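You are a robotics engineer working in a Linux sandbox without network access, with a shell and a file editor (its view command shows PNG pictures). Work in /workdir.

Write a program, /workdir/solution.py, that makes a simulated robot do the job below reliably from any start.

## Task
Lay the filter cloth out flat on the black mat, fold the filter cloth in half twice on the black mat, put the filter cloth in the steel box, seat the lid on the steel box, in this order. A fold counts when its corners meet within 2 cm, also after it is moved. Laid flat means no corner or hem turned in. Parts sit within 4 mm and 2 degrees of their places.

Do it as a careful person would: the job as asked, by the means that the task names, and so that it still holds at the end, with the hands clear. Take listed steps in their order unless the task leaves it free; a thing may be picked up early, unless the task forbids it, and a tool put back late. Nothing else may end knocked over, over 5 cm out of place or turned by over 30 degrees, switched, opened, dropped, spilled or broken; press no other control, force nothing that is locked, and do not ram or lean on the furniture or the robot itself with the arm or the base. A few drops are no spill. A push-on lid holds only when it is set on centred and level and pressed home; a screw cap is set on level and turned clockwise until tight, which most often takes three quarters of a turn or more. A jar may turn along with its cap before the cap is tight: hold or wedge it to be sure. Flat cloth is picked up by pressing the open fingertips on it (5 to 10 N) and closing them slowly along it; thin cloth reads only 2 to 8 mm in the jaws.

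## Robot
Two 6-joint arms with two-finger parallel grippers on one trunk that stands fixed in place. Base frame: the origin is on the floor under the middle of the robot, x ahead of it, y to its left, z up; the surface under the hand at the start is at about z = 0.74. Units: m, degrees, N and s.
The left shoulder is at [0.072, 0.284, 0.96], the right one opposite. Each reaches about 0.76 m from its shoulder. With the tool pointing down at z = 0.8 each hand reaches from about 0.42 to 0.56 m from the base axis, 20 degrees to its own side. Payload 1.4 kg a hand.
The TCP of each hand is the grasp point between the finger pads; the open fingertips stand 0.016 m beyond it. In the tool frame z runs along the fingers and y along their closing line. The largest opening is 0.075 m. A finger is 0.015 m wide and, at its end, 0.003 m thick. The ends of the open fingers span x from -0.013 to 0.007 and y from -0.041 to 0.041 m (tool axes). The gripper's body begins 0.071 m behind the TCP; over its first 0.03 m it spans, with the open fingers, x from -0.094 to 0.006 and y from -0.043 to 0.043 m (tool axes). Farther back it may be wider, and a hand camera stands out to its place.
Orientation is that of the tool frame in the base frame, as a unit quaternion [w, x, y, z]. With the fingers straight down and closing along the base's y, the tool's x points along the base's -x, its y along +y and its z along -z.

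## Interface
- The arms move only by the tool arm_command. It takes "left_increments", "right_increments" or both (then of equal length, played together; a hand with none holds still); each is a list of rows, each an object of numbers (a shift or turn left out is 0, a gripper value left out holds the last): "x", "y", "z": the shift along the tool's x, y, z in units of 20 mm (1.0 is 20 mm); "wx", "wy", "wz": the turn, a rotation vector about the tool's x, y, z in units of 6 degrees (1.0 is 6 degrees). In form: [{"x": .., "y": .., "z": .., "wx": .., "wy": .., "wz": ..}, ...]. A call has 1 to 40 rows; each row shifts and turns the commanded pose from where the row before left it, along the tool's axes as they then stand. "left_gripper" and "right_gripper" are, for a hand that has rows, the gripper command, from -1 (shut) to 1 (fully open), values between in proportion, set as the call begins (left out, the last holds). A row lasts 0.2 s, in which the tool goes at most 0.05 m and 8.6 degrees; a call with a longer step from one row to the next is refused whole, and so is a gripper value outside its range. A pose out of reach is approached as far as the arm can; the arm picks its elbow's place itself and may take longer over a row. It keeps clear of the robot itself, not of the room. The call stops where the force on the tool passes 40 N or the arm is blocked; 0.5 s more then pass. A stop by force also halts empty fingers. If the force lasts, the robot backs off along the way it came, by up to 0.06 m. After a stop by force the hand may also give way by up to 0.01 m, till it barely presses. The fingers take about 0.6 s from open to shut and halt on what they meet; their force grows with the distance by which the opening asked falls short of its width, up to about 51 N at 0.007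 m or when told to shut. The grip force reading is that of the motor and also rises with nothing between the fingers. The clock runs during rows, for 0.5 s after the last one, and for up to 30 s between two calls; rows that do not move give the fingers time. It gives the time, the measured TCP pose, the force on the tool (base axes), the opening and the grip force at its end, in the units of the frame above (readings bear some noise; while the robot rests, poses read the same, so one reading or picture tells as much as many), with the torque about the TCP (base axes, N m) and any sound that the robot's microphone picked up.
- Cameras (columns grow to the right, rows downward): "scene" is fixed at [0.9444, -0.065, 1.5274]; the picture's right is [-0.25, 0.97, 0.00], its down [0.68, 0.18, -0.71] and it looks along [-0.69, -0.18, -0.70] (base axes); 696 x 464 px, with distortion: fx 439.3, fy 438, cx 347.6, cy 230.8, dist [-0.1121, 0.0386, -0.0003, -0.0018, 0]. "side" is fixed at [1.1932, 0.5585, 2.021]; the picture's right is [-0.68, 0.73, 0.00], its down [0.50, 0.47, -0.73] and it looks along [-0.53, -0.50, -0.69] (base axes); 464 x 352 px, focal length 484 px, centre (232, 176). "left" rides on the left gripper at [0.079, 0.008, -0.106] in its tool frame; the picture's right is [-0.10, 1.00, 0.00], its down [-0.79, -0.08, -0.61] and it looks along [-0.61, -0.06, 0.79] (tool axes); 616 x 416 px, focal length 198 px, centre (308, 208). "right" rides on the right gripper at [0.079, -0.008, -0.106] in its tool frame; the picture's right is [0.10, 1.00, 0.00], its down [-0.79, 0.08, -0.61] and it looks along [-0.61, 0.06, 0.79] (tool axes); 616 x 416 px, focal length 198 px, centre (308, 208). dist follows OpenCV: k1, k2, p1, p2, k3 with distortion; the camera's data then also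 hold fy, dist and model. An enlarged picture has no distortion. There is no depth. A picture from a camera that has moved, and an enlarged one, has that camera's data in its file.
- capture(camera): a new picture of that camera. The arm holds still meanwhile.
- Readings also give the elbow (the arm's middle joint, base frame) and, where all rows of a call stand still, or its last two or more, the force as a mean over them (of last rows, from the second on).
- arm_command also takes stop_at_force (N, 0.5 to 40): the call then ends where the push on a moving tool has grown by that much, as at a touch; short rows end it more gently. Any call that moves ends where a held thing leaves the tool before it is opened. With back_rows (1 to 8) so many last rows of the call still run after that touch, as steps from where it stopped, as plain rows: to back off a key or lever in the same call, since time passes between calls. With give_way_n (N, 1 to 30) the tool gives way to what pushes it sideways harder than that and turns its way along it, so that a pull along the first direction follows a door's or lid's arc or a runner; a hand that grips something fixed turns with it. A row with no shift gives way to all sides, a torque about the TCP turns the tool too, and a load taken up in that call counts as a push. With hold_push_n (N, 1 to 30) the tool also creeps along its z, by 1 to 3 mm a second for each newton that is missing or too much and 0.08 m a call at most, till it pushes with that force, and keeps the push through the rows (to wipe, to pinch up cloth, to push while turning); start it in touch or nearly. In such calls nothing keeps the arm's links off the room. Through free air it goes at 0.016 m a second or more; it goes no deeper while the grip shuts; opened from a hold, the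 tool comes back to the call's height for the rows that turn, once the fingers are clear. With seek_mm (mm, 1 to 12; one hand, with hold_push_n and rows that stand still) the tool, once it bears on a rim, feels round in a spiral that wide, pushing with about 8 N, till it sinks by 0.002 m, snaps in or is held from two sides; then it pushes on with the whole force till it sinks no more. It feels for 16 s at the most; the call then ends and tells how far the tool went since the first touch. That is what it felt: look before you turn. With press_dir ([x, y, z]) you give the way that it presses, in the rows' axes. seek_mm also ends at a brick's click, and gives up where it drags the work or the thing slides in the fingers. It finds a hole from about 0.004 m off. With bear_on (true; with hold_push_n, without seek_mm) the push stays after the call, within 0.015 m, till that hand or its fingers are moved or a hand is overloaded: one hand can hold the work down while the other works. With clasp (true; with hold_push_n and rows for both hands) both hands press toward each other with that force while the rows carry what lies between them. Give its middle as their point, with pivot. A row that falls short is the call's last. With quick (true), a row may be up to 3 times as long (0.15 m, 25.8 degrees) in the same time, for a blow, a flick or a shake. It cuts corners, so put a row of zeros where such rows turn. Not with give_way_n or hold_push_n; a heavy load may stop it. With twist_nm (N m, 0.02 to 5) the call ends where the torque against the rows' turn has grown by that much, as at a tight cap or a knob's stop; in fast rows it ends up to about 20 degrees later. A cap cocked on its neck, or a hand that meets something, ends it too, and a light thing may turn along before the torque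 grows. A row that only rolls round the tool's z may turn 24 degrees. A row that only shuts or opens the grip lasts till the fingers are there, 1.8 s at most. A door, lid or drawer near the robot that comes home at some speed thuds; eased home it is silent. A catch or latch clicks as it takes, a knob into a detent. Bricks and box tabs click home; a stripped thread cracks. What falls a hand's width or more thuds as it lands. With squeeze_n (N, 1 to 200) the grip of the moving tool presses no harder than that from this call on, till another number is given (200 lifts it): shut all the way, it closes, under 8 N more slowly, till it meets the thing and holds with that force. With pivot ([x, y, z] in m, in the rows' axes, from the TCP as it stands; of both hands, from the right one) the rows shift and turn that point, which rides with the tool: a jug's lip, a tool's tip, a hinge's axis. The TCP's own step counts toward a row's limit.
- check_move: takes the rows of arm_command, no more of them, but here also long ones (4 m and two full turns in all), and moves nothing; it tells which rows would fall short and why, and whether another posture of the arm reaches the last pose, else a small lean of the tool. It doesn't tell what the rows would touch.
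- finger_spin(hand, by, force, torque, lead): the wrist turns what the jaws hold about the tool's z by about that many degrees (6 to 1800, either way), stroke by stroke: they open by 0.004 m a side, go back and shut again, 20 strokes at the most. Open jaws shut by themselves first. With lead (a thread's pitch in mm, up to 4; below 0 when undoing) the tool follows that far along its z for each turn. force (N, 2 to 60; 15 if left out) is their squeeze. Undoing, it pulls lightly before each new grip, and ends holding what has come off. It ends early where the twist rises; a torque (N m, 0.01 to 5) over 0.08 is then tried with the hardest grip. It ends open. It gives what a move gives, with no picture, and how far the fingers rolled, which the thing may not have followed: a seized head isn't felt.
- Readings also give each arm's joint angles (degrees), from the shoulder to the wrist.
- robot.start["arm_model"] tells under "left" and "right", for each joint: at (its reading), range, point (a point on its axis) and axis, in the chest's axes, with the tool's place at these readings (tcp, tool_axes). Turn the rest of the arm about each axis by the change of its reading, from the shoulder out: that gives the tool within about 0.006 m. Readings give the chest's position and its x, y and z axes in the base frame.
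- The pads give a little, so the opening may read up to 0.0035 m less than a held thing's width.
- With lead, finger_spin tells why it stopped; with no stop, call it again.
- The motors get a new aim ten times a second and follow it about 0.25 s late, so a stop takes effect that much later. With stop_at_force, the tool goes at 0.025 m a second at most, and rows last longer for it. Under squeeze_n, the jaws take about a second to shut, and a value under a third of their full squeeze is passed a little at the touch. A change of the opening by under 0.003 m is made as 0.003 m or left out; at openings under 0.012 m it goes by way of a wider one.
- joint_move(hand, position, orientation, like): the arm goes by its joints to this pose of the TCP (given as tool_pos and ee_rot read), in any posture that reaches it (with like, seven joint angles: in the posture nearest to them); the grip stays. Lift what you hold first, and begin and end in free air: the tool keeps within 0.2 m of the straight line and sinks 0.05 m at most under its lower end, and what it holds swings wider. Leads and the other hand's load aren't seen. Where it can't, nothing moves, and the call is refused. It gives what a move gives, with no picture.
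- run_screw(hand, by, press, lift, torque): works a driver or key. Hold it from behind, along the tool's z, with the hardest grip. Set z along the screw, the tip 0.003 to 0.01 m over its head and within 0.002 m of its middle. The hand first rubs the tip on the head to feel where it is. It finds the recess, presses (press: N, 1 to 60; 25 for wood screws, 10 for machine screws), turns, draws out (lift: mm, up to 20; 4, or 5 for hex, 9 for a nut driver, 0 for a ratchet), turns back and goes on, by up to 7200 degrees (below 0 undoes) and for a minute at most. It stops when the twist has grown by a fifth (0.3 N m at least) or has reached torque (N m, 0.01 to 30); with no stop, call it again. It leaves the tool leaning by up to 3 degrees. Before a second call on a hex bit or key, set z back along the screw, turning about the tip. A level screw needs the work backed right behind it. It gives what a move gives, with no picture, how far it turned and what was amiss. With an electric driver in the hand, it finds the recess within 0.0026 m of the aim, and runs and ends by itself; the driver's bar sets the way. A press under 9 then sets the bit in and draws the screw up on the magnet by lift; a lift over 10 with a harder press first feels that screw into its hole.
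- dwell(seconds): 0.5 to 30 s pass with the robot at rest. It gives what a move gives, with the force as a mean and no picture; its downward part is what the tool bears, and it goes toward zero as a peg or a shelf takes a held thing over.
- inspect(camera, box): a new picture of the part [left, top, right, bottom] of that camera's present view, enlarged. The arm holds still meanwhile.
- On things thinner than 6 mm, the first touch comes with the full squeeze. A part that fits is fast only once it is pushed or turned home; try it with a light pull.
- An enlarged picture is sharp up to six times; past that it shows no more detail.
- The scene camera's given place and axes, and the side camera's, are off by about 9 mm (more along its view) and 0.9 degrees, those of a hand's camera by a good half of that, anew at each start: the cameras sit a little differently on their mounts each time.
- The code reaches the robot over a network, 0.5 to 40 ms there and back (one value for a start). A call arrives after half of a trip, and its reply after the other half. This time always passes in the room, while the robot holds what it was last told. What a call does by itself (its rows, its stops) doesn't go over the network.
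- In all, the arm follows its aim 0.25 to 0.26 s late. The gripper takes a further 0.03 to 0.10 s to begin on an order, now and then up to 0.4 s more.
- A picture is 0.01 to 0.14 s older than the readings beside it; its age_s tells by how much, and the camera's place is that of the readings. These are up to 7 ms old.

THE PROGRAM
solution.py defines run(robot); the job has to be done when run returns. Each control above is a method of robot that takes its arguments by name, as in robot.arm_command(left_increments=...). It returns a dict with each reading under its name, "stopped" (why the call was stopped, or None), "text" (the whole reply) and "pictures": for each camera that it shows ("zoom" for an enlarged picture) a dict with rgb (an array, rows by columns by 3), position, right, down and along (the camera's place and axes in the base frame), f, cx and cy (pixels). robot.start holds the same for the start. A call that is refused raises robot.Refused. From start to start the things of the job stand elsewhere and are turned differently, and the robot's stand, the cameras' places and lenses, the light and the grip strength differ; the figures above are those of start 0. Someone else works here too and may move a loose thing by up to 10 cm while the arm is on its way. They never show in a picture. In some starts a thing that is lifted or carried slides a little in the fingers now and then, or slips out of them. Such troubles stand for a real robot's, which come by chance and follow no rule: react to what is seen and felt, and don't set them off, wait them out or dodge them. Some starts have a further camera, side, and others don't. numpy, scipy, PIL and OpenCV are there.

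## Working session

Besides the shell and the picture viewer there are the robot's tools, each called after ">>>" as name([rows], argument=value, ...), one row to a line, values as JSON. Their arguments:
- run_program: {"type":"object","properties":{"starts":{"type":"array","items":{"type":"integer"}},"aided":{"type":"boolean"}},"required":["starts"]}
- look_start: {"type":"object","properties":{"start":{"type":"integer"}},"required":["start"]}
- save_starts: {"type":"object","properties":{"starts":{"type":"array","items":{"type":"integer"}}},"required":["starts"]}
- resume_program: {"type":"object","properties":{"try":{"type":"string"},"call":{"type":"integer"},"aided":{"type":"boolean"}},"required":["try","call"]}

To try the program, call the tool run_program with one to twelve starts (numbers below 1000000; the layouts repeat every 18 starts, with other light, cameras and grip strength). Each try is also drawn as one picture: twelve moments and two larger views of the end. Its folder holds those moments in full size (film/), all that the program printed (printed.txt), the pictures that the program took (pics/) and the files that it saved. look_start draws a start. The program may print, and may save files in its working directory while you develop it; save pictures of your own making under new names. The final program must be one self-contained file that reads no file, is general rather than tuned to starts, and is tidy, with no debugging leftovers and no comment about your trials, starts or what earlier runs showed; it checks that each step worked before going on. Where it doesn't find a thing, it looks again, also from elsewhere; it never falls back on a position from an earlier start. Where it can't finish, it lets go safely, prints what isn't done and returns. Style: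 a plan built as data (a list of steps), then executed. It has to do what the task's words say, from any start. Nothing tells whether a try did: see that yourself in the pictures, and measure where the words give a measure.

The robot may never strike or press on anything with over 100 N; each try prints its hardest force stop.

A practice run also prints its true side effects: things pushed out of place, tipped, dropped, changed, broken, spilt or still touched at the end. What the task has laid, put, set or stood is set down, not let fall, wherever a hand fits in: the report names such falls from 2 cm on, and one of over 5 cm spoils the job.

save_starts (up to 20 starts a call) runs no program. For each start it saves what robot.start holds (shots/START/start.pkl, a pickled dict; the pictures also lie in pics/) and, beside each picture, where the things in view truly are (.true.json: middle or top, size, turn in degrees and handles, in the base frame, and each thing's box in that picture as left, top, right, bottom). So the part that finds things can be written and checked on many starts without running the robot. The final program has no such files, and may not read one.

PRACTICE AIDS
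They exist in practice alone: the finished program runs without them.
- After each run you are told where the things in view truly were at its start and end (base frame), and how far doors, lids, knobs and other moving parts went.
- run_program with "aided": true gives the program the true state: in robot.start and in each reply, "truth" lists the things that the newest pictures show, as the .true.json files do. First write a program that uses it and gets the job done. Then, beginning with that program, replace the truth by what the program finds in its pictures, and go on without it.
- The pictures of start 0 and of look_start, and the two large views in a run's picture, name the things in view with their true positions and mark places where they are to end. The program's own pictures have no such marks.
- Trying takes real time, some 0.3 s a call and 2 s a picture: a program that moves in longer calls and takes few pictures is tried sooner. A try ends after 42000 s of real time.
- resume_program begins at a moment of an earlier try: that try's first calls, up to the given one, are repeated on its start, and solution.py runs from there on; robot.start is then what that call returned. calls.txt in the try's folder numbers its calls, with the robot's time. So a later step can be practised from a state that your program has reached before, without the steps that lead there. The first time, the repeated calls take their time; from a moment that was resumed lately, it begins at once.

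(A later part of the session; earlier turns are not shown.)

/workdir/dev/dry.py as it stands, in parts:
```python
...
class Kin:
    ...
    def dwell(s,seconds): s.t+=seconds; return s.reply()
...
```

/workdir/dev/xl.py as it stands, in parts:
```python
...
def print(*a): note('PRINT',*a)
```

```bash
cd /workdir && cat dev/load.py dev/sh2.py && python3 - <<'E'
import pickle
L=pickle.load(open('runs/026_start12/log.pkl','rb')) if __import__('os').path.exists('runs/026_start12/log.pkl') else None
import os; print([r for r in os.listdir('runs') if r.startswith('026')])
if L:
    for e in L['log'][::-1]:
        t=[t for t in e['reply'].get('truth') or [] if t['name']=='filter cloth']
        if t: print(t[0]); break
E
```

```text
import sys,pickle,json,time,glob
for f in sorted(glob.glob('/workdir/src/[a-y]_*.py')): exec(compile(open(f).read(),f,'exec'))
np.set_printoptions(precision=3,suppress=True,linewidth=200)
class Log:
    """views of a logged run"""
    def __init__(s,name):
        s.D=pickle.load(open(f'/workdir/runs/{name}/log.pkl','rb')); s.log=s.D['log']; s.by={e['n']:e for e in s.log}
    def survey(s,n):
        k=min(k for k in s.D['states'] if k>=n); sv=Survey.__new__(Survey); sv.__dict__.update(pickle.loads(s.D['states'][k]['survey'])); sv.fixed={k:{**v,'rgb':np.zeros(v['rgb'],np.uint8)} for k,v in getattr(sv,'fixed',{}).items()}; return sv
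    def pics(s): return [(e['n'],e['name'],e['args']['camera']) for e in s.log if e['name'] in('capture','inspect')]
    def view(s,n,register=True):
        e=s.by[n]; cam=e['args']['camera']; p=dict(next(iter(e['reply']['pictures'].values())))
        p['rgb']=cv2.imdecode(np.frombuffer(p['rgb'],np.uint8),1)[:,:,::-1]
        sv=s.survey(n); v=sv.view(cam,p)
        if cam in HANDS and register:
            if e['name']=='capture': v.registered=sv.register(v)
            else:
                m=max(k for k,nm,c in s.pics() if k<n and nm=='capture' and c==cam); w=s.view(m); v.place,v.axes=w.place,w.axes
        v.hidden=s.rig(n,sv).hidden(v)
        return v
    def rig(s,n,sv=None):
        st=dict(s.D['start'])
        for e in s.log:
            if e['n']<=n: st.update({k:v for k,v in e['reply'].items() if k.startswith(('left_','right_'))})
        r=type('R',(),dict(start=st)); return Rig(r,sv or s.survey(n))
    def looks(s):
        'groups of pictures taken without a move between'
        out=[];cur=[]
        for e in s.log:
            if e['name'] in('capture','inspect'): cur.append(e['n'])
            elif cur: out.append(cur);cur=[]
        return out+([cur] if cur else [])
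    def rounds(s):
        return [ns for ns in s.looks() if s.by[ns[0]]['name']=='inspect' and s.by[ns[-1]]['name']=='capture' and len(ns)>=3]
    def corners(s,ns):
        T=next((t for t in map(s.truth,ns) if t),None); return None if T is None else s.to_mat(T['own_corners'])
    def truth(s,n,name='filter cloth'):
        T=s.by[n]['reply'].get('truth') or []; return next((t for t in T if t['name']==name),None)
    def to_mat(s,p):
        m=s.D['extra']['mat'] if s.D.get('extra') else next(t for t in s.D['start']['truth'] if t['name']=='black mat')
        return (np.array(p,float)-[m['top'][0],m['top'][1],0])@about_z(rad(m['yaw']+90))
def sheet(ims,cols,out='/workdir/dev/t.png',w=None):
    if w: ims=[cv2.resize(i,(w,int(round(w*i.shape[0]/i.shape[1]))),interpolation=cv2.INTER_AREA) for i in ims]
    H=max(i.shape[0] for i in ims); W=max(i.shape[1] for i in ims)
    ims=[np.pad(i,((0,H-i.shape[0]),(0,W-i.shape[1]),(0,0))) for i in ims]
    while len(ims)%cols: ims.append(np.zeros_like(ims[0]))
    cv2.imwrite(out,np.vstack([np.hstack(ims[k:k+cols]) for k in range(0,len(ims),cols)])[:,:,::-1])
def top(v,o=None,C=None,low=(-.26,-.24),high=(.24,.46),cs=True):
    g=TABLE_GRID; im=np.ascontiguousarray(g.draw(v,v.rgb,MAT_Z+.001).astype(np.uint8))
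    P=lambda p:tuple(int(round(k)) for k in g.cell(p)[::-1])
    if o is not None and len(o.points):
        cv2.polylines(im,[np.int32(np.round(g.cell(o.points)[:,::-1]))],True,(0,255,0),1)
        for c in (o.corners if cs else []):
            cv2.line(im,P(c.xy),P(c.xy+.02*c.inward),(0,255,255),1); cv2.putText(im,f'{c.doubt:.0f}',P(c.xy-.015*c.inward),0,.45,(255,255,0) if c.doubt<4 else (0,200,255))
    if C is not None:
        for i,p in enumerate(C): cv2.circle(im,P(p),4,(255,0,0),1)
    a,b=g.cell(low).astype(int),g.cell(high).astype(int)
    return np.ascontiguousarray(im[a[0]:b[0],a[1]:b[1]])
# sh2.py cols w run:n,a-b ... raw pictures from several runs (non-picture calls are skipped)
exec(open('/workdir/dev/load.py').read())
cols,w=int(sys.argv[1]),int(sys.argv[2]); ims=[]; L={}
for a in sys.argv[3:]:
    run,ns=a.split(':'); G=L.setdefault(run,Log(run))
    for n in [k for p in ns.split(',') for k in range(int(p.split('-')[0]),int(p.split('-')[-1])+1)]:
        if not G.by[n]['reply'].get('pictures'): continue
        p=next(iter(G.by[n]['reply']['pictures'].values())); im=cv2.imdecode(np.frombuffer(p['rgb'],np.uint8),1)[:,:,::-1].copy()
        im=cv2.resize(im,(w,int(w*im.shape[0]/im.shape[1])),interpolation=cv2.INTER_AREA)[:int(w*.7)]
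        cv2.putText(im,f"{run[4:]} {n} {G.by[n]['args']['camera']}",(4,16),0,.55,(0,255,255),2); ims.append(im)
sheet(ims,cols)
['026_start15', '026_start1', '026_start12', '026_start8', '026_start13', '026_start14', '026_start10', '026_start2', '026_start4', '026_start7', '026_start5', '026_start17']
{'name': 'filter cloth', 'centre': [0.381, -0.341, 0.748], 'corners': [[0.309, -0.427, 0.745], [0.46, -0.424, 0.751], [0.466, -0.251, 0.754], [0.308, -0.249, 0.76]], 'top_z': 0.77, 'own_corners': [[0.299, -0.294, 0.752], [0.314, -0.255, 0.753], [0.308, -0.249, 0.76], [0.311, -0.265, 0.753]], 'lies_open': 0.28}
```

```bash
cd /workdir && python3 dev/sh2.py 4 400 026_start4:162-163 026_start5:164-165 026_start7:175-176 026_start15:234-235 026_start12:161-162 026_start13:189-190 026_start14:164-165 026_start1:151-152
```

```text
(no output)
```

View /workdir/dev/t.png

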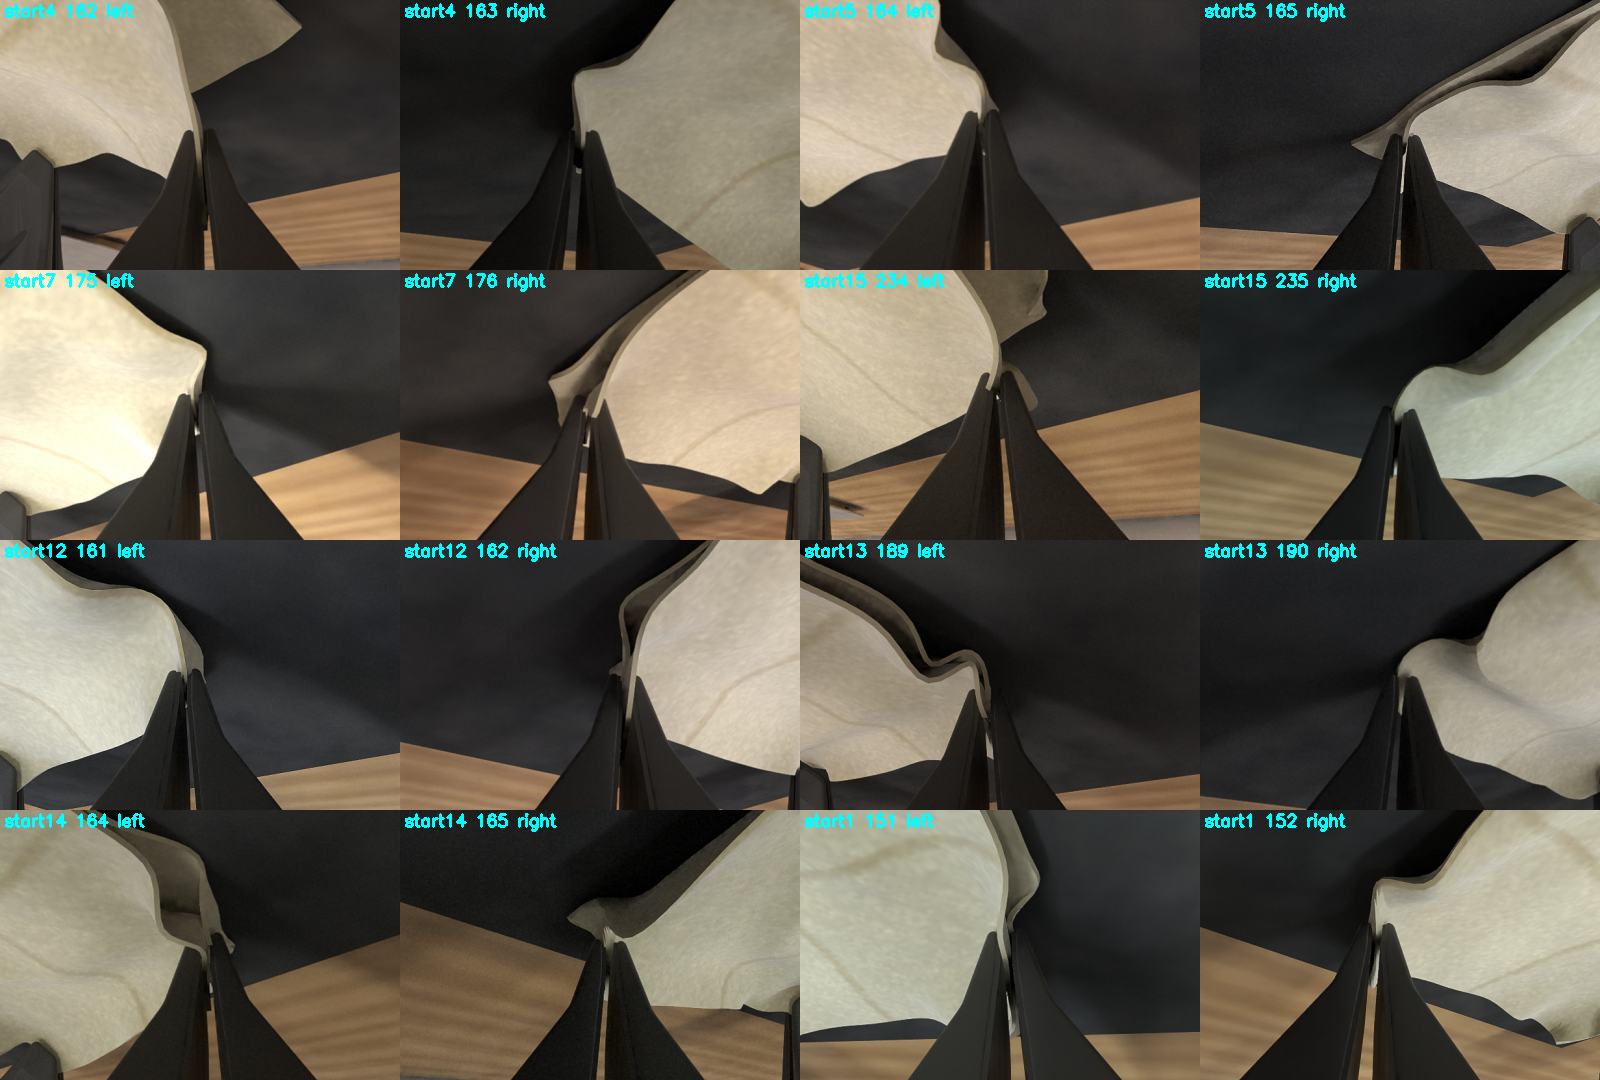

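```bash
cd /workdir && for r in 12 13 14 1; do echo "== $r"; awk '/#### fold the cloth in half 1/{p=1} p' runs/026_start$r/notes.txt | grep -E "==|snap|####|fold plan" | cut -c1-250; done; for r in 2 4 5 7 10 15; do echo "== $r"; awk '/#### fold the cloth in half 1/{p=1} p' runs/026_start$r/notes.txt | grep -E "==" | head -1| cut -c1-250; done
```

```text
== 12
[110 139s] #### fold the cloth in half 1
[149 186s] == area 0.0503 open 0.510 top 0.763 [[138, -55, 5], [-177, -40, 9], [-183, -47, 21], [136, -52, 13]] D [9, 15, 313, 315, 319, 321]
[149 186s] #### fold the cloth in half again 1
[149 186s] fold plan 2.171 [-183, 95] [-185, -43]
[167 211s]   snap 0 pic164 [[89, -43, 71], [-179, -41, 9], [-176, -51, 21], [86, -46, 92]] D [16, 21, 270, 271, 275, 278] tips [95, 87, 74] [96, -36, 75] w [18, 21]
[172 215s]   snap 2 pic169 [[-122, -38, 74], [-180, -41, 9], [-177, -51, 22], [-133, -46, 89]] D [17, 20, 77, 80, 87, 93] tips [-125, 82, 73] [-124, -29, 73] w [18, 21]
[177 217s]   snap 6 pic174 [[-168, -34, 17], [-180, -41, 9], [-178, -52, 21], [-180, -41, 33]] D [16, 16, 16, 21, 21, 24] tips [-174, 76, 16] [-173, -26, 14] w [18, 21]
[181 217s]   snap end pic178 [[-168, -34, 17], [-180, -41, 9], [-178, -52, 21], [-180, -41, 33]] D [16, 16, 16, 21, 21, 24] tips [-174, 76, 16] [-173, -26, 14] w [18, 21]
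[190 225s] == area 0.0243 open 0.250 top 0.761 [[-171, -48, 14], [-183, -44, 5], [-181, -56, 14], [-188, -53, 16]] D [8, 13, 15, 15, 16, 18]
[190 225s] #### put the cloth in the box 1
[203 246s]   snap 1 pic201 [[-181, -108, 17], [-171, -64, 7], [-184, -65, 17], [-179, -76, 12]] D [13, 15, 16, 32, 43, 46] tips [-228, 517, 300] [-103, -122, 130] w [178, 85]
[207 249s]   snap 4 pic205 [[-178, -187, 25], [-158, -153, 4], [-170, -150, 14], [-167, -163, 10]] D [14, 15, 16, 30, 39, 45] tips [-228, 517, 300] [-102, -272, 107] w [178, 86]
[211 252s]   snap 6 pic209 [[-181, -274, 10], [-166, -235, 11], [-172, -229, 18], [-169, -245, 11]] D [10, 11, 18, 31, 42, 47] tips [-228, 517, 300] [-102, -389, 19] w [178, 85]
[218 260s] == area 0.0205 open 0.280 top 0.770 [[-181, -274, 10], [-166, -235, 11], [-172, -229, 18], [-169, -245, 11]] D [10, 11, 18, 31, 42, 47]
== 13
[127 162s] #### fold the cloth in half 1
[178 219s] == area 0.0511 open 0.500 top 0.754 [[-188, 91, 1], [-181, 75, 1], [131, 92, 1], [131, 86, 3]] D [6, 17, 312, 312, 319, 319]
[178 219s] #### fold the cloth in half again 1
[178 219s] fold plan 2.127 [-187, 88] [-189, -64]
[195 240s]   snap 0 pic192 [[-179, 97, 2], [-180, 75, 1], [75, 82, 71], [81, 73, 71]] D [11, 22, 264, 265, 270, 270] tips [81, 72, 70] [87, -55, 73] w [30, 18]
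[200 244s]   snap 2 pic197 [[-179, 97, 2], [-180, 75, 1], [-125, 86, 72], [-129, 74, 72]] D [13, 22, 87, 89, 89, 90] tips [-130, 72, 69] [-132, -53, 73] w [30, 18]
[205 246s]   snap 6 pic202 [[-180, 97, 1], [-180, 75, 1], [-172, 87, 17], [-176, 76, 13]] D [12, 13, 20, 22, 22, 25] tips [-177, 74, 10] [-183, -47, 16] w [30, 18]
[211 248s]   snap end pic208 [[-180, 96, 2], [-180, 75, 1], [-173, 84, 22], [-178, 73, 19]] D [12, 18, 21, 24, 24, 29] tips [-177, 73, 15] [-178, -51, 15] w [30, 18]
[220 256s] == area 0.0246 open 0.260 top 0.764 [[-181, 94, 2], [-180, 75, 1], [-183, 90, 10], [-184, 81, 15]] D [9, 10, 16, 18, 19, 19]
[220 256s] #### put the cloth in the box 1
[232 276s]   snap 1 pic230 [[-40, -78, 1], [-59, -79, 1], [-28, -86, 15], [-50, -78, 18]] D [19, 19, 20, 20, 24, 35] tips [-252, 520, 302] [-104, -121, 130] w [180, 36]
[236 278s]   snap 4 pic234 [[-34, -184, 3], [-54, -185, 1], [-21, -192, 24], [-44, -181, 22]] D [20, 22, 24, 26, 26, 41] tips [-252, 520, 302] [-104, -272, 109] w [180, 36]
[240 281s]   snap 6 pic238 [[-28, -257, 3], [-39, -244, 3], [-15, -278, 8], [-38, -270, 16]] D [17, 21, 25, 26, 29, 42] tips [-252, 520, 302] [-106, -386, 17] w [180, 36]
[247 289s] == area 0.0228 open 0.270 top 0.766 [[-28, -257, 3], [-39, -244, 3], [-15, -278, 8], [-38, -270, 16]] D [17, 21, 25, 26, 29, 42]
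== 14
[113 150s] #### fold the cloth in half 1
[152 199s] == area 0.0517 open 0.510 top 0.754 [[-128, 139, 1], [-125, 141, 1], [200, 140, 6], [190, 143, 8]] D [4, 11, 315, 318, 325, 328]
[152 199s] #### fold the cloth in half again 1
[152 199s] fold plan 2.138 [-130, 141] [-126, -9]
[170 226s]   snap 0 pic167 [[-128, 139, 1], [-118, 146, 1], [144, 125, 88], [141, 132, 72]] D [12, 18, 269, 277, 278, 286] tips [148, 120, 74] [155, 6, 87] w [21, 21]
[175 230s]   snap 2 pic172 [[-128, 139, 1], [-118, 146, 1], [-75, 134, 84], [-63, 137, 74]] D [12, 16, 92, 94, 98, 99] tips [-70, 122, 71] [-60, 12, 83] w [21, 21]
[180 232s]   snap 6 pic177 [[-128, 139, 1], [-120, 146, 1], [-128, 134, 24], [-114, 138, 18]] D [11, 16, 20, 22, 24, 27] tips [-123, 124, 11] [-116, 9, 14] w [21, 21]
[186 234s]   snap end pic183 [[-128, 139, 1], [-120, 146, 1], [-123, 132, 27], [-109, 136, 21]] D [11, 16, 25, 27, 28, 30] tips [-116, 122, 15] [-111, 11, 17] w [21, 21]
[195 242s] == area 0.0253 open 0.260 top 0.768 [[-128, 139, 1], [-120, 146, 1], [-137, 146, 1], [-113, 146, 6]] D [9, 11, 11, 17, 17, 25]
[195 242s] #### put the cloth in the box 1
[242 311s] == area 0.0238 open 0.240 top 0.773 [[-128, 139, 1], [-123, 142, 1], [-148, 141, 1], [-116, 117, 6]] D [6, 20, 25, 26, 26, 40]
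== 1
[99 129s] #### fold the cloth in half 1
[142 180s] == area 0.0489 open 0.500 top 0.769 [[-136, 134, 1], [-128, 133, 11], [191, 139, 27], [165, 143, 18]] D [13, 28, 293, 302, 319, 328]
[142 180s] #### fold the cloth in half again 1
[142 180s] fold plan 1.888 [-133, 132] [-129, -7]
[157 201s]   snap 0 pic154 [[-136, 133, 1], [-123, 130, 11], [138, 115, 92], [128, 131, 78]] D [17, 23, 260, 274, 275, 289] tips [126, 129, 70] [147, 5, 73] w [25, 25]
[162 205s]   snap 2 pic159 [[-136, 133, 1], [-123, 130, 11], [-91, 106, 78], [-78, 124, 76]] D [17, 22, 78, 79, 93, 95] tips [-75, 127, 69] [-70, 8, 74] w [25, 25]
[167 207s]   snap 6 pic164 [[-136, 133, 1], [-128, 132, 5], [-137, 105, 23], [-122, 119, 24]] D [9, 21, 24, 30, 34, 36] tips [-117, 124, 18] [-121, 6, 11] w [25, 25]
[173 209s]   snap end pic170 [[-136, 133, 1], [-128, 132, 5], [-136, 107, 22], [-121, 122, 23]] D [9, 21, 22, 29, 31, 33] tips [-118, 126, 16] [-124, 8, 13] w [25, 25]
[182 221s] == area 0.0231 open 0.250 top 0.775 [[-136, 133, 1], [-129, 134, 3], [-158, 129, 13], [-111, 130, 33]] D [7, 25, 31, 35, 41, 51]
[182 221s] #### put the cloth in the box 1
[197 245s]   snap 1 pic195 [[-57, -62, 1], [-51, -68, 2], [-61, -38, 1], [-45, -62, 7]] D [9, 10, 13, 24, 29, 32] tips [-174, 562, 300] [-100, -121, 133] w [176, 28]
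[201 247s]   snap 4 pic199 [[-47, -170, 1], [-43, -177, 3], [-50, -145, 1], [-33, -172, 15]] D [8, 16, 20, 25, 33, 35] tips [-174, 562, 300] [-101, -271, 111] w [176, 28]
[205 250s]   snap 6 pic203 [[-40, -245, 3], [-37, -253, 4], [-30, -226, 3], [-23, -261, 9]] D [9, 17, 21, 24, 28, 36] tips [-173, 562, 301] [-103, -387, 19] w [176, 28]
[212 258s] == area 0.0187 open 0.280 top 0.778 [[-40, -245, 3], [-37, -253, 3], [-30, -226, 3], [-23, -261, 9]] D [9, 17, 21, 24, 28, 36]
== 2
[136 173s] == area 0.0486 open 0.490 top 0.761 [[117, 131, 5], [103, 135, 10], [-218, 127, 2], [-210, 140, 1]] D [15, 15, 313, 321, 327, 335]
== 4
[151 187s] == area 0.0519 open 0.500 top 0.755 [[-216, 142, 2], [-218, 133, 2], [108, 145, 3], [108, 141, 12]] D [9, 10, 324, 324, 326, 326]
== 5
[150 182s] == area 0.0522 open 0.510 top 0.755 [[-195, -54, 3], [129, -52, 3], [130, -52, 1], [-197, -47, 1]] D [2, 8, 324, 325, 326, 327]
== 7
[163 215s] == area 0.0482 open 0.500 top 0.756 [[180, -62, 2], [-132, -36, 1], [-144, -53, 5], [180, -58, 6]] D [6, 21, 313, 313, 324, 324]
== 10
[170 215s] == area 0.0514 open 0.510 top 0.757 [[-150, -57, 10], [167, -50, 15], [171, -56, 6], [-151, -56, 7]] D [3, 12, 317, 318, 321, 322]
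== 15
[220 283s] == area 0.0490 open 0.510 top 0.758 [[149, 130, 1], [138, 126, 5], [-175, 129, 1], [-163, 126, 14]] D [12, 18, 301, 312, 313, 324]
```

```bash
cd /workdir && awk '/--- folding/{p=1} p' dev/src_hang_f2/h_cloth_steps.py; ls runs | sed 's/_.*//' | uniq -c | tr '\n' ' '; cat dev/dry.py
```

```text
# ---------------------------------------------------------------- folding

End = namedtuple('End', 'xy inward')
TRAILING = ((0.215, 0.178, 0), (0.165, 0.15, 5), (0.11, 0.105, 20), (0.06, 0.055, 35), (0.025, 0.025, 45), (0, 0.012, 50))


def line_ends(job, along, layers):
    """The two ends of the printed line that halves the cloth and runs about that way, the one behind first."""
    middle, _, angle = cv2.minAreaRect(np.float32(job.cloth.points))
    along = direction(heading(along) + wrap(rad(angle) - heading(along), np.pi / 2))
    half = np.ptp(job.cloth.points @ along) / 2
    places = [printed_line(job.views, middle - half * way, way, (0.02, 0.06), (2 * layers - 1) * LAYER, 0.025)
              for way in (along, -along)]
    if any(xy is None for xy in places):
        raise Failed('the line to fold on does not show')
    along = unit(places[1] - places[0])
    return [End(job.cloth.crossing(xy, along), way) for xy, way in zip(places, (along, -along))]


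class Line:
    """The cloth's fold line, drawn taut between two hands."""

    def __init__(self, grips):
        self.grips = grips
        self.middle, across = (grips[0].pinch + grips[1].pinch) / 2, grips[0].pinch - grips[1].pinch
        self.span, self.heading = norm(across), heading(across)

    def routes(self, stops, way):
        """Joint angles for stops (middle, height, share of the turn, trailing angle) that leave the line square to way."""
        turned = wrap(heading(way) + np.pi / 2 - self.heading, np.pi)
        routes = {grip.hand: [grip.q] for grip in self.grips}
        for xy, height, share, trailing in stops:
            along = direction(self.heading + share * turned)
            for grip, side in zip(self.grips, (1, -1)):
                axes = tipped(way, rad(trailing)) @ about_z(share * turned) @ grip.leaning(1)
                tip = at(xy + side * self.span / 2 * along, height)
                routes[grip.hand].append(grip.hand.reach(tip, axes, routes[grip.hand][-1]))
        return {hand: route[1:] for hand, route in routes.items()}

    def lead(self, rig, stops, way, speed):
        if not rig.line(self.routes(stops, way), speed) or min(grip.hand.width for grip in self.grips) < HOLDING:
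            raise Failed('the cloth was lost on the way')

    def hang(self, rig, xy, height, way):
        """Lift the line until both halves hang from it, bring it over this place and draw it taut."""
        self.lead(rig, [(self.middle + share * (xy - self.middle), rise * height, share, 0)
                        for share, rise in ((0, 0.4), (0.1, 0.8), (0.4, 1), (1, 1))], way, 0.16)
        self.span += 0.02
        self.lead(rig, [(xy, height, 1, 0)], way, 0.05)
        note('  span', np.array([self.span - 0.02, norm(self.grips[0].hand.tip - self.grips[1].hand.tip)]))
        self.span = norm(self.grips[0].hand.tip - self.grips[1].hand.tip) + 0.004
        stage('hanging', self.grips, 0.17)

    def trail(self, rig, end, way, path):
        """Draw the hanging cloth that way and down, until it lies behind the line."""
        self.lead(rig, [(end - back * way, height, 1, trailing) for back, height, trailing in path], way, 0.12)
        stage('laid', self.grips, 0.17)

    def fold(self, rig, middle, way):
        end = middle + CLOTH_SIDE / 4 * way
        self.hang(rig, end - TRAILING[0][0] * way, TRAILING[0][1], way)
        self.trail(rig, end, way, TRAILING[1:])


def take_line(rig, ends, layers, kind, swing=0, facing=0.0):
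    """Take the line by these ends, with the left hand and the right."""
    plans = [(s.cost + t.cost + max(0.03 - gap_between(s.balls, t.balls), 0) / 0.005
              + wrap(s.facing - facing) ** 2 + wrap(t.facing - facing) ** 2, s, t)
             for s in scoop_options(rig.left, ends[0], layers, (0,), (swing,), kind)
             for t in scoop_options(rig.right, ends[1], layers, (0,), (swing,), kind)]
    grips = plans and take(rig, list(min(plans, key=lambda plan: plan[0])[1:]), 0.015)
    if not grips:
        raise Failed('the cloth cannot be taken')
    return Line(grips)


def fold_once(job):
    rig, site = job.rig, job.site
    ends = line_ends(job, -site.left, 1)
    if VARIANT['first'] == 'pinch':
        line = take_line(rig, ends, 1, LinePinch, 90, -np.pi / 2)
    else:
        line = take_line(rig, ends, 1, LineScoop)
    line.fold(rig, np.maximum(site.xy(-0.02, 0.01), -0.025), direction(rad(-115)))
    let_go(rig, rig.hands)


def fold_again(job):
    rig, site = job.rig, job.site
    job.line = line = take_line(rig, line_ends(job, direction(rad(-110)), 2), 2, LineScoop)
    line.fold(rig, site.xy(-0.02, -0.04), -site.ahead)
    job.held = {hand: hand.q.copy() for hand in rig.hands}
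    if VARIANT['regrip']:
        let_go(rig, rig.hands)


def has_shape(outline, short, long):
    """Whether the outline fills a rectangle with these sides; a flap that is off makes it wider or leaves it gaps."""
    if not len(outline.points):
        return False
    sides = sorted(cv2.minAreaRect(np.float32(outline.points))[1])
    note('shape', np.array(sides), 'fill', outline.area / (short * long))
    return sides[0] < short + VARIANT['wide'] and sides[1] < long + VARIANT['long'] and outline.area > VARIANT['fill'] * short * long


def folded_once(job):
    return has_shape(job.cloth, CLOTH_SIDE / 2, CLOTH_SIDE) and job.cloth.quad(job.site.ahead) is not None


def folded_twice(job):
    return has_shape(job.cloth, CLOTH_SIDE / 2, CLOTH_SIDE / 2)
      1 002       3 003       2 004       6 005       6 006       2 007      12 008       1 009      12 010       8 011      12 012       1 013       1 014       1 015       1 016      12 017      12 018       1 019      12 020      12 021       1 022       1 023      12 024       1 025      12 026 # dry.py layout.. : kinematic dry run of the cloth steps with scripted outlines
exec(open('/workdir/dev/load.py').read())
VERB='-v' in sys.argv
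def note(*a):
    if VERB or a[0] in('fold plan','box plan','knob tilt','folded'): print('   ',*a)
def stage(*a): pass
stage_lid=stage_box=stage_things=stage_fold=stage
exec([l for l in open('/workdir/dev/xl.py') if l.startswith('VARIANT')][0])
_hl=open('/workdir/src/h_cloth_steps.py').read().replace('if norm(left.tip - right.tip) < span + 0.018:','if norm(left.tip - right.tip) > 0.29:'); exec(compile(_hl,'h','exec'))
class Kin:
    Refused=RuntimeError
    def __init__(s,start):
        s.start=start; s.t=0; s.least=.008; s.q={h:rad(np.array(start[h+'_joint angles'])[[0,1,3,4,5,6]]-[0,0,0,0,90,0])*JOINT_SIGNS[h] for h in HANDS}; s.c={h:q.copy() for h,q in s.q.items()}; s.w=dict.fromkeys(HANDS,.075); s.rig=None; s.worst={}
    def reply(s):
        r=dict(stopped=None,text='',time_s=s.t)
        for h in HANDS:
            r[h+'_joint angles']=np.insert(np.degrees(s.q[h]*JOINT_SIGNS[h])+[0,0,0,0,90,0],2,0); r[h+'_grip_width']=s.w[h]; r[h+'_wrist_force']=np.zeros(3)
        return r
    def arm_command(s,**k):
        n=len(k.get('left_increments') or k['right_increments']); assert 0<n<=40; s.t+=.2*n+.5
        import inspect; who='/'.join([f.function for f in inspect.stack(0) if f.function not in('arm_command','command','play','line','<module>')][:2])
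        for i in range(n):
            for h in HANDS:
                if h+'_increments' in k:
                    row=k[h+'_increments'][i]; tcp,A=chain(s.c[h])[3:]; d=.02*np.array([row[a] for a in 'xyz']); w=rad(6)*np.array([row[a] for a in('wx','wy','wz')]); assert norm(d)<=.05 and norm(w)<=rad(8.6)
                    s.c[h]=solve_chain(tcp+A@d,A@turn(w)); st=stiction(s.q[h]); s.q[h]=np.clip(s.q[h],s.c[h]-st,s.c[h]+st)
            if min(x.pose(s.q[x.name])[0][2] for x in s.rig.hands)<MAT_Z-.004: continue
            B=[x.balls(s.q[x.name]) for x in s.rig.hands]
            for key,v in [('arms',gap_between(*B))]+[('crowd'+x.name[0],-x.crowding(s.q[x.name]).max()) for x in s.rig.hands]+[(nm,min(t.gaps(b).min() for b in B)) for nm,t in s.rig.obstacles.items()]: s.worst[key]=min(s.worst.get(key,(9,'')),(v,who+(f' {[int(s.rig.obstacles[key].gaps(b).argmin()) for b in B]}' if key in s.rig.obstacles else f' {s.rig.hands[key[-1]=="r"].crowding(s.q[HANDS[key[-1]=="r"]]).argmax()}' if key[0]=='c' else '')+f' {np.degrees(s.q[HANDS[key!="crowdl"]]).round()}'))
        for h in HANDS:
            if h+'_gripper' in k: s.w[h]=max((k[h+'_gripper']+1)/2*.075,s.least)
        return s.reply()
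    def dwell(s,seconds): s.t+=seconds; return s.reply()
    def report(s,tag): print(f'  {tag} t={s.t:.0f}',{k:(round(float(v)*1e3),w) for k,(v,w) in s.worst.items() if v<(-.004 if k[0]=='c' else .03 if k=='arms' else .012)}); s.worst={}
def poly(P):
    m=np.zeros(TABLE_GRID.xy.shape[:2],np.uint8); cv2.fillPoly(m,[np.int32(TABLE_GRID.cell(np.array(P))[:,::-1]*16)],1,shift=4); return Outline(m)
NOW=[None]
def cloth_outline(v): return NOW[0]
Rig.look=Rig.zoom=Rig.glance=lambda s,*a:None
def printed_line(views,xy,*a): return xy
Rig.fixed_views=lambda s,*a:[]
def make(n):
    st=pickle.load(open(f'/workdir/shots/{n}/start.pkl','rb')); T={t['name']:t for t in json.load(open(f'/workdir/shots/{n}/pics/000_scene.true.json'))['things']}; m=T['black mat']
    sv=Survey(st,np.array(m['top'][:2]),rad(m['yaw']+90)); r=Kin(st); rig=r.rig=Rig(r,sv)
    sq=lambda t,*a:Square((np.array(t['centre'])-m['top'])@about_z(rad(m['yaw']+90)),rad(t['yaw']-m['yaw']),*a)
    rig.obstacles.update(box=sq(T['steel box'],.103,.048),lid=sq(T['steel lid'],.105,.008),knob=sq(T['steel lid'],.014,.035))
    return r,rig
def rect(site,a,b,c,d): return poly([site.xy(a,c),site.xy(b,c),site.xy(b,d),site.xy(a,d)])
Rig.close_views=lambda s,*a:[]
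def fit_lid(v,l): return l
def fit_box(v,b): return b
def hide(v,l): return v
def rim_shows(*a): return False
Rig.look=Rig.zoom=Rig.glance=lambda s,*a:None
def _look(s,focus):
    s.rig.travel({hand: watch_pose(hand, focus) for hand in s.rig.hands}); s.cloth=NOW[0]; s.track([])
Job.look=_look
if __name__=='__main__':
  for n in [int(a) for a in sys.argv[1:] if a[0]!='-']:
    r,rig=make(n); job=Job(rig); site=job.site; h=.159; print(n,site.middle); t0=time.time(); job.box,job.lid=rig.obstacles['box'],rig.obstacles['lid']
    def go(f,o,tag,focus=MAT_FOCUS):
        if o is not None: job.cloth=NOW[0]=o
        try: f(job)
        except Failed as e: print('  FAILED',e)
        free_hands(job); job.look(focus); r.report(tag)
    job.look(MAT_FOCUS); r.report('start')
    if not lid_aside(job):
        r.least=.031; go(park_lid,None,'park'); job.lid=parking_place(job); job.look(MAT_FOCUS); r.least=.008; print('  aside',lid_aside(job))
    if '-s' in sys.argv:
      go(spread_cloth,poly([(-.07,.26),(-.2,.37),(-.08,.45),(.02,.36)]),'trail')
      job.misses=3; go(spread_cloth,poly(job.box.middle+np.array([(-.07,.07),(-.07,-.07),(.07,-.07),(.07,.07)])),'anywhere')
      for tag,o in (('tri',poly([(-.13,.28),(-.13,-.15),(.09,.07)])),('sq',rect(site,-h,h,-h,h))): go(spread_cloth,o,tag)
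    go(fold_once,rect(site,-h,h,-h,h),'fold1'); c=folding_place(job)-[CLOTH_SIDE/2,0]
    go(fold_again,poly(c+np.array([(0,-.081),(.324,-.081),(.324,.081),(0,.081)])),'fold2')
    go(box_cloth,poly(c+np.array([(0,-.081),(.16,-.081),(.16,.081),(0,.081)])),'box',STEEL_FOCUS)
    if '-l' in sys.argv:
      r.least=.031; go(seat_lid,None,'lid',STEEL_FOCUS); job.lid=Square(job.box.middle,job.box.yaw,LID_HALF,LID_ON_BOX); job.look(STEEL_FOCUS); print('  seated',seated(job)); r.report('check'); go(seat_lid,None,'relid',STEEL_FOCUS)
    print('  cpu',round(time.time()-t0))
```

```bash
cd /workdir && cp solution.py dev/solution_x17.py && cat > solution.py <<'E'
import time
def run(robot):
    a=time.time()
    robot.dwell(seconds=8)
    print(time.strftime('%H:%M:%S',time.gmtime(a)),time.strftime('%H:%M:%S',time.gmtime()))
E
```

```text
(no output)
```

>>> run_program(starts=[1], aided=true)

```text
start 1: the program ran to its end; ended at 9 s after 1 calls; force stops 0; side effects: none; picture: runs/027_start1/film.png
truly, at the start (base frame, m): filter cloth middle [0.336, 0.196, 0.759], its own corners [[0.384, 0.274, 0.742], [0.355, 0.116, 0.743], [0.354, 0.059, 0.743], [0.232, 0.208, 0.741]], 28% lying open; black mat top [0.43, -0.07, 0.742], turned -90.0 degrees; cloth box top [0.33, -0.387, 0.744], turned -90.0 degrees; steel lid middle [0.659, -0.388, 0.757], turned -176.0 degrees; steel box middle [0.33, -0.387, 0.765], turned -90.0 degrees
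truly, at the end (base frame, m): filter cloth middle [0.336, 0.196, 0.759], its own corners [[0.384, 0.274, 0.742], [0.355, 0.116, 0.743], [0.354, 0.059, 0.743], [0.232, 0.208, 0.741]], 28% lying open; black mat top [0.43, -0.07, 0.742], turned -90.0 degrees; cloth box top [0.33, -0.387, 0.744], turned -90.0 degrees; steel lid middle [0.659, -0.388, 0.757], turned -176.0 degrees; steel box middle [0.33, -0.387, 0.765], turned -90.0 degrees
23:54:49 23:55:19
```

>>> run_program(starts=[2], aided=true)

```text
start 2: the program ran to its end; ended at 9 s after 1 calls; force stops 0; side effects: none; picture: runs/028_start2/film.png
truly, at the start (base frame, m): filter cloth middle [0.433, 0.255, 0.755], its own corners [[0.466, 0.332, 0.743], [0.505, 0.214, 0.741], [0.466, 0.142, 0.741], [0.308, 0.277, 0.741]], 27% lying open; black mat top [0.53, -0.07, 0.742], turned -90.0 degrees; cloth box top [0.43, -0.387, 0.744], turned -90.0 degrees; steel lid middle [0.683, -0.403, 0.757], turned -106.0 degrees; steel box middle [0.43, -0.387, 0.765], turned -90.0 degrees
truly, at the end (base frame, m): filter cloth middle [0.433, 0.255, 0.755], its own corners [[0.466, 0.332, 0.743], [0.505, 0.214, 0.741], [0.466, 0.142, 0.741], [0.308, 0.277, 0.741]], 27% lying open; black mat top [0.53, -0.07, 0.742], turned -90.0 degrees; cloth box top [0.43, -0.387, 0.744], turned -90.0 degrees; steel lid middle [0.683, -0.403, 0.757], turned -106.0 degrees; steel box middle [0.43, -0.387, 0.765], turned -90.0 degrees
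23:56:31 23:56:55
```

```bash
cd /workdir && cp dev/solution_x17.py solution.py && cat dev/ed.py dev/build.py dev/calls.py dev/cond.py && python3 dev/calls.py 026_start4 157 162 l 60 && python3 dev/calls.py 026_start14 194 203 r 100 && python3 dev/calls.py 026_start10 178 186 r 200
```

```text
def sub(p,*pairs):
    p='/workdir/'+p; s=open(p).read()
    for a,b in pairs:
        assert s.count(a)==1,(p,a,s.count(a)); s=s.replace(a,b)
    open(p,'w').write(s)
def between(p,a,b,new):
    p='/workdir/'+p; s=open(p).read(); i=s.index(a); j=s.index(b,i+1) if b else len(s)
    open(p,'w').write(s[:i]+new+s[j:])
# build.py exp.py [run_dir call]...  -> dev solution ; build.py final -> final solution
import sys,glob,pickle,base64,zlib
src=''.join(open(f).read() for f in sorted(glob.glob('/workdir/src/[a-y]_*.py')))
if sys.argv[1]=='final':
    out=''.join(l for l in (src+open('/workdir/src/z_run.py').read()).splitlines(True) if not l.lstrip().startswith(('note(','stage(','stage_')))
else:
    res=None
    if len(sys.argv)>2:
        R=[]
        for run,n in zip(sys.argv[2::2],map(int,sys.argv[3::2])):
            D=pickle.load(open(f'/workdir/runs/{run}/log.pkl','rb'))
            st={k:v for k,v in D['start'].items() if k not in('pictures','text')}; T={t['name']:t for t in st.get('truth') or []}
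            for e in D['log']:
                if e['n']<=n: st.update({k:v for k,v in e['reply'].items() if k not in('pictures','text')}); T.update({t['name']:t for t in e['reply'].get('truth') or []})
            st['truth']=list(T.values())
            if 'mat' not in st: st['mat']=next((t for t in D['start'].get('truth',[]) if t['name']=='black mat'),None)
            R.append((n,D['states'][n],st))
        res=base64.b64encode(zlib.compress(pickle.dumps(R))).decode()
    out=src+open('/workdir/dev/harness.py').read()+f'RESUME={res!r}\n'+open('/workdir/dev/xl.py').read()+open('/workdir/dev/xc.py').read()+open(sys.argv[1]).read()
compile(out,'s','exec');open('/workdir/solution.py','w').write(out)
# calls.py run a b : joint readings, aims and texts of the calls
exec(open('/workdir/dev/load.py').read())
L=Log(sys.argv[1]); hs=[h for h in HANDS if len(sys.argv)<5 or h[0] in sys.argv[4]]
for e in L.log:
    if int(sys.argv[2])<=e['n']<=int(sys.argv[3]) and e['name'] not in('capture','inspect'):
        r=e['reply']; a=e['args']; rig=L.rig(e['n']); nx=L.D['states'].get(e['n']+1) or L.D['states'].get(e['n'])
        odd=' '.join(l for l in r['text'].split('\n') if not l.startswith(('left_','right_','chest','time_s','truth','stops so far')))
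        print(e['n'],e['name'][:5],f"t{r['time_s']:.1f}",{k[0]:len(v) for k,v in a.items() if 'incre' in k},{k[0]+'g':round(v,2) for k,v in a.items() if 'gripper' in k},odd[:int(sys.argv[5]) if len(sys.argv)>5 else 150])
        for i,h in enumerate(rig.hands):
            if h.name in hs and (h.name+'_increments' in a or e['name']!='arm_command'): print('     ',h.name[0],'q',np.degrees(h.q).round().astype(int),'aim-q',np.degrees(nx['hands'][i]['aim']-h.q).round(1),'tip',((h.tip-[0,0,MAT_Z])*1e3).round().astype(int),'F',h.force.round().astype(int),'w',round(h.width*1e3,1))
import sys,re
for run in sys.argv[1:]:
    out=[]; 
    for l in open(f'/workdir/runs/{run}/notes.txt'):
        m=re.match(r'\[(\d+) (\d+)s\] (.*)',l)
        if not m: out.append(l.rstrip()[:100]); continue
        n,t,s=m.groups()
        if s.startswith('####'):
            w=s.split(); tag={'lay':'S','find':'F','make':'P','put':'BOX','seat':'LID'}.get(w[1],'F2' if 'again' in s else 'F1'); cur=f'{tag}@{n}'; out.append(cur)
        elif s.startswith('== area'):
            o=re.search(r'open ([\d.]+)',s); D=re.search(r'D (\[.*\])',s)
            if o:
                D=eval(D.group(1)); out[-1]+=f'={float(o.group(1))*100:.0f}'+(f'{D[:2]}' if out[-1].startswith('F1') else f'{D}' if out[-1].startswith(('F2','BOX')) else '')
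        elif s.startswith('PRINT'): out[-1]+='<'+s.split(': ')[-1][:28]+'>'
        elif 'aim failed' in s: out[-1]+='(aim)'
        elif s.startswith('!!') and 'out of reach' not in s: out[-1]+='{'+s[3:50]+'}'
        elif s.startswith('taut'): out[-1]+='h'
        elif s.strip().startswith('held'): out[-1]+='.'
    print(run[3:],' '.join(out).replace(', ',','))
157 arm_c t198.3 {'l': 5, 'r': 5} {} left joints allow a turn about the tool's z of: [100.0, -140
      l q [-20  76  33  41 -16 -19] aim-q [-0.5 -0.5  1.7 -1.4  1.   0.9] tip [ 98 133   8] F [ 7 -2  1] w 38.3
158 arm_c t199.4 {'l': 3, 'r': 3} {} left joints allow a turn about the tool's z of: [100.0, -140
      l q [-20  76  34  39 -16 -19] aim-q [-0.5 -2.7  2.3 -2.5  0.7  0.6] tip [ 99 133   5] F [ 8 -2 -2] w 38.3
159 arm_c t200.8 {'l': 4, 'r': 4} {} left joints allow a turn about the tool's z of: [100.0, -140
      l q [-20  76  34  39 -16 -19] aim-q [-0.5  2.1  3.8  0.1  1.1 -0.9] tip [ 99 134  -1] F [ 5 -1 10] w 38.2
160 arm_c t203.8 {'l': 10, 'r': 10} {'lg': -1.0, 'rg': -1.0} left joints allow a turn about the tool's z of: [100.0, -130
      l q [-19  79  30  41 -19 -16] aim-q [-0.8  2.1  4.   1.7 -0.6  1. ] tip [ 96 126   0] F [-1  3  6] w 2.0
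161 arm_c t205.5 {'l': 4, 'r': 4} {} left joints allow a turn about the tool's z of: [100.0, 0.0]
      l q [-19  76  24  45 -22 -17] aim-q [ 0.5  0.8  2.8  0.  -0.9 -0.9] tip [113 118  63] F [-6  1  2] w 2.0
196 arm_c t247.0 {'l': 17, 'r': 17} {'rg': 0.23} left joints allow a turn about the tool's z of: [120.0, -120.0] right joints allow a turn about the 
      r q [37 70 20 88 12 50] aim-q [-1.  -2.2  8.9 -4.6  2.8  1.9] tip [ 18  69 103] F [-5 -3  0] w 45.8
198 arm_c t248.1 {'r': 6} {} right hand out of reach, approached as far as the arm can: row 1 (row 1: joint 4 at its end (1 is at
      r q [37 70 20 88 12 50] aim-q [  1.2   6.6  10.2 -11.5  -2.8   1.5] tip [ 19  69 103] F [0 1 2] w 45.8
199 arm_c t249.0 {'r': 6} {} right hand out of reach, approached as far as the arm can: row 1 (row 1: joint 4 at its end (1 is at
      r q [36 70 23 88 12 50] aim-q [  1.8   9.6   7.4 -12.8  -4.   -1.3] tip [12 63 93] F [ 4  3 -1] w 45.8
200 arm_c t249.8 {'r': 18} {} right hand out of reach, approached as far as the arm can: row 1 (row 1: joint 4 at its end (1 is at
      r q [36 69 24 88 12 51] aim-q [  1.8  11.3   7.9 -15.4  -4.2  -1.8] tip [10 61 99] F [ 8  5 -2] w 45.8
201 arm_c t250.7 {'r': 6} {} right hand out of reach, approached as far as the arm can: row 1 (row 1: joint 4 at its end (1 is at
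      r q [36 68 24 88 13 51] aim-q [  1.3   9.    5.2 -12.3  -2.1  -1.1] tip [ 12  61 105] F [ 2  2 -2] w 45.8
202 arm_c t251.5 {'r': 6} {} right hand out of reach, approached as far as the arm can: row 1 (row 1: joint 4 at its end (1 is at
      r q [36 66 25 88 13 51] aim-q [  2.   14.4   4.6 -14.3  -3.2  -1.5] tip [ 12  59 122] F [7 6 1] w 45.8
203 arm_c t252.4 {'r': 24} {} right hand out of reach, approached as far as the arm can: row 1 (row 1: joint 4 at its end (1 is at
      r q [36 64 28 88 13 51] aim-q [  2.2  17.4   2.3 -15.9  -4.   -1.9] tip [  7  55 127] F [6 6 1] w 45.8
178 arm_c t229.0 {'l': 4, 'r': 4} {} left joints allow a turn about the tool's z of: [90.0, -150.0] right joints allow a turn about the tool's z of: [140.0, -100.0]
      r q [22 78 35 39 19 19] aim-q [-0.5  4.7 -0.7  3.2 -1.6  1. ] tip [175 -47   5] F [-12  -3   8] w 38.1
179 arm_c t233.1 {'l': 10, 'r': 10} {'lg': -1.0, 'rg': -1.0} left joints allow a turn about the tool's z of: [90.0, -140.0] right joints allow a turn about the tool's z of: [130.0, -100.0]
      r q [22 80 30 42 23 16] aim-q [ 0.5  4.1  0.6  3.6 -0.6 -1. ] tip [167 -34   6] F [-3 -2  8] w 2.5
180 arm_c t234.5 {'l': 3, 'r': 3} {} left joints allow a turn about the tool's z of: [90.0, -10.0] right joints allow a turn about the tool's z of: [30.0, -100.0]
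      r q [22 82 26 43 25 16] aim-q [-0.2  0.8  0.5  2.1  0.4  0.7] tip [171 -34   7] F [8 3 3] w 2.3
183 arm_c t238.1 {'l': 11, 'r': 11} {} left joints allow a turn about the tool's z of: [80.0, -150.0] right joints allow a turn about the tool's z of: [140.0, -90.0] stopped in row 11 (right hand): the arm was blocked; the commanded pose i
      r q [22 49 91 -6 33 25] aim-q [0. 0. 0. 0. 0. 0.] tip [121 -35  69] F [-5 -1  0] w 2.3
184 arm_c t241.0 {'l': 11} {} left joints allow a turn about the tool's z of: [30.0, -150.0]
185 arm_c t242.1 {'l': 2} {'lg': -0.2} left joints allow a turn about the tool's z of: [30.0, -150.0]
186 arm_c t243.9 {'l': 6} {} left joints allow a turn about the tool's z of: [80.0, -150.0]
```

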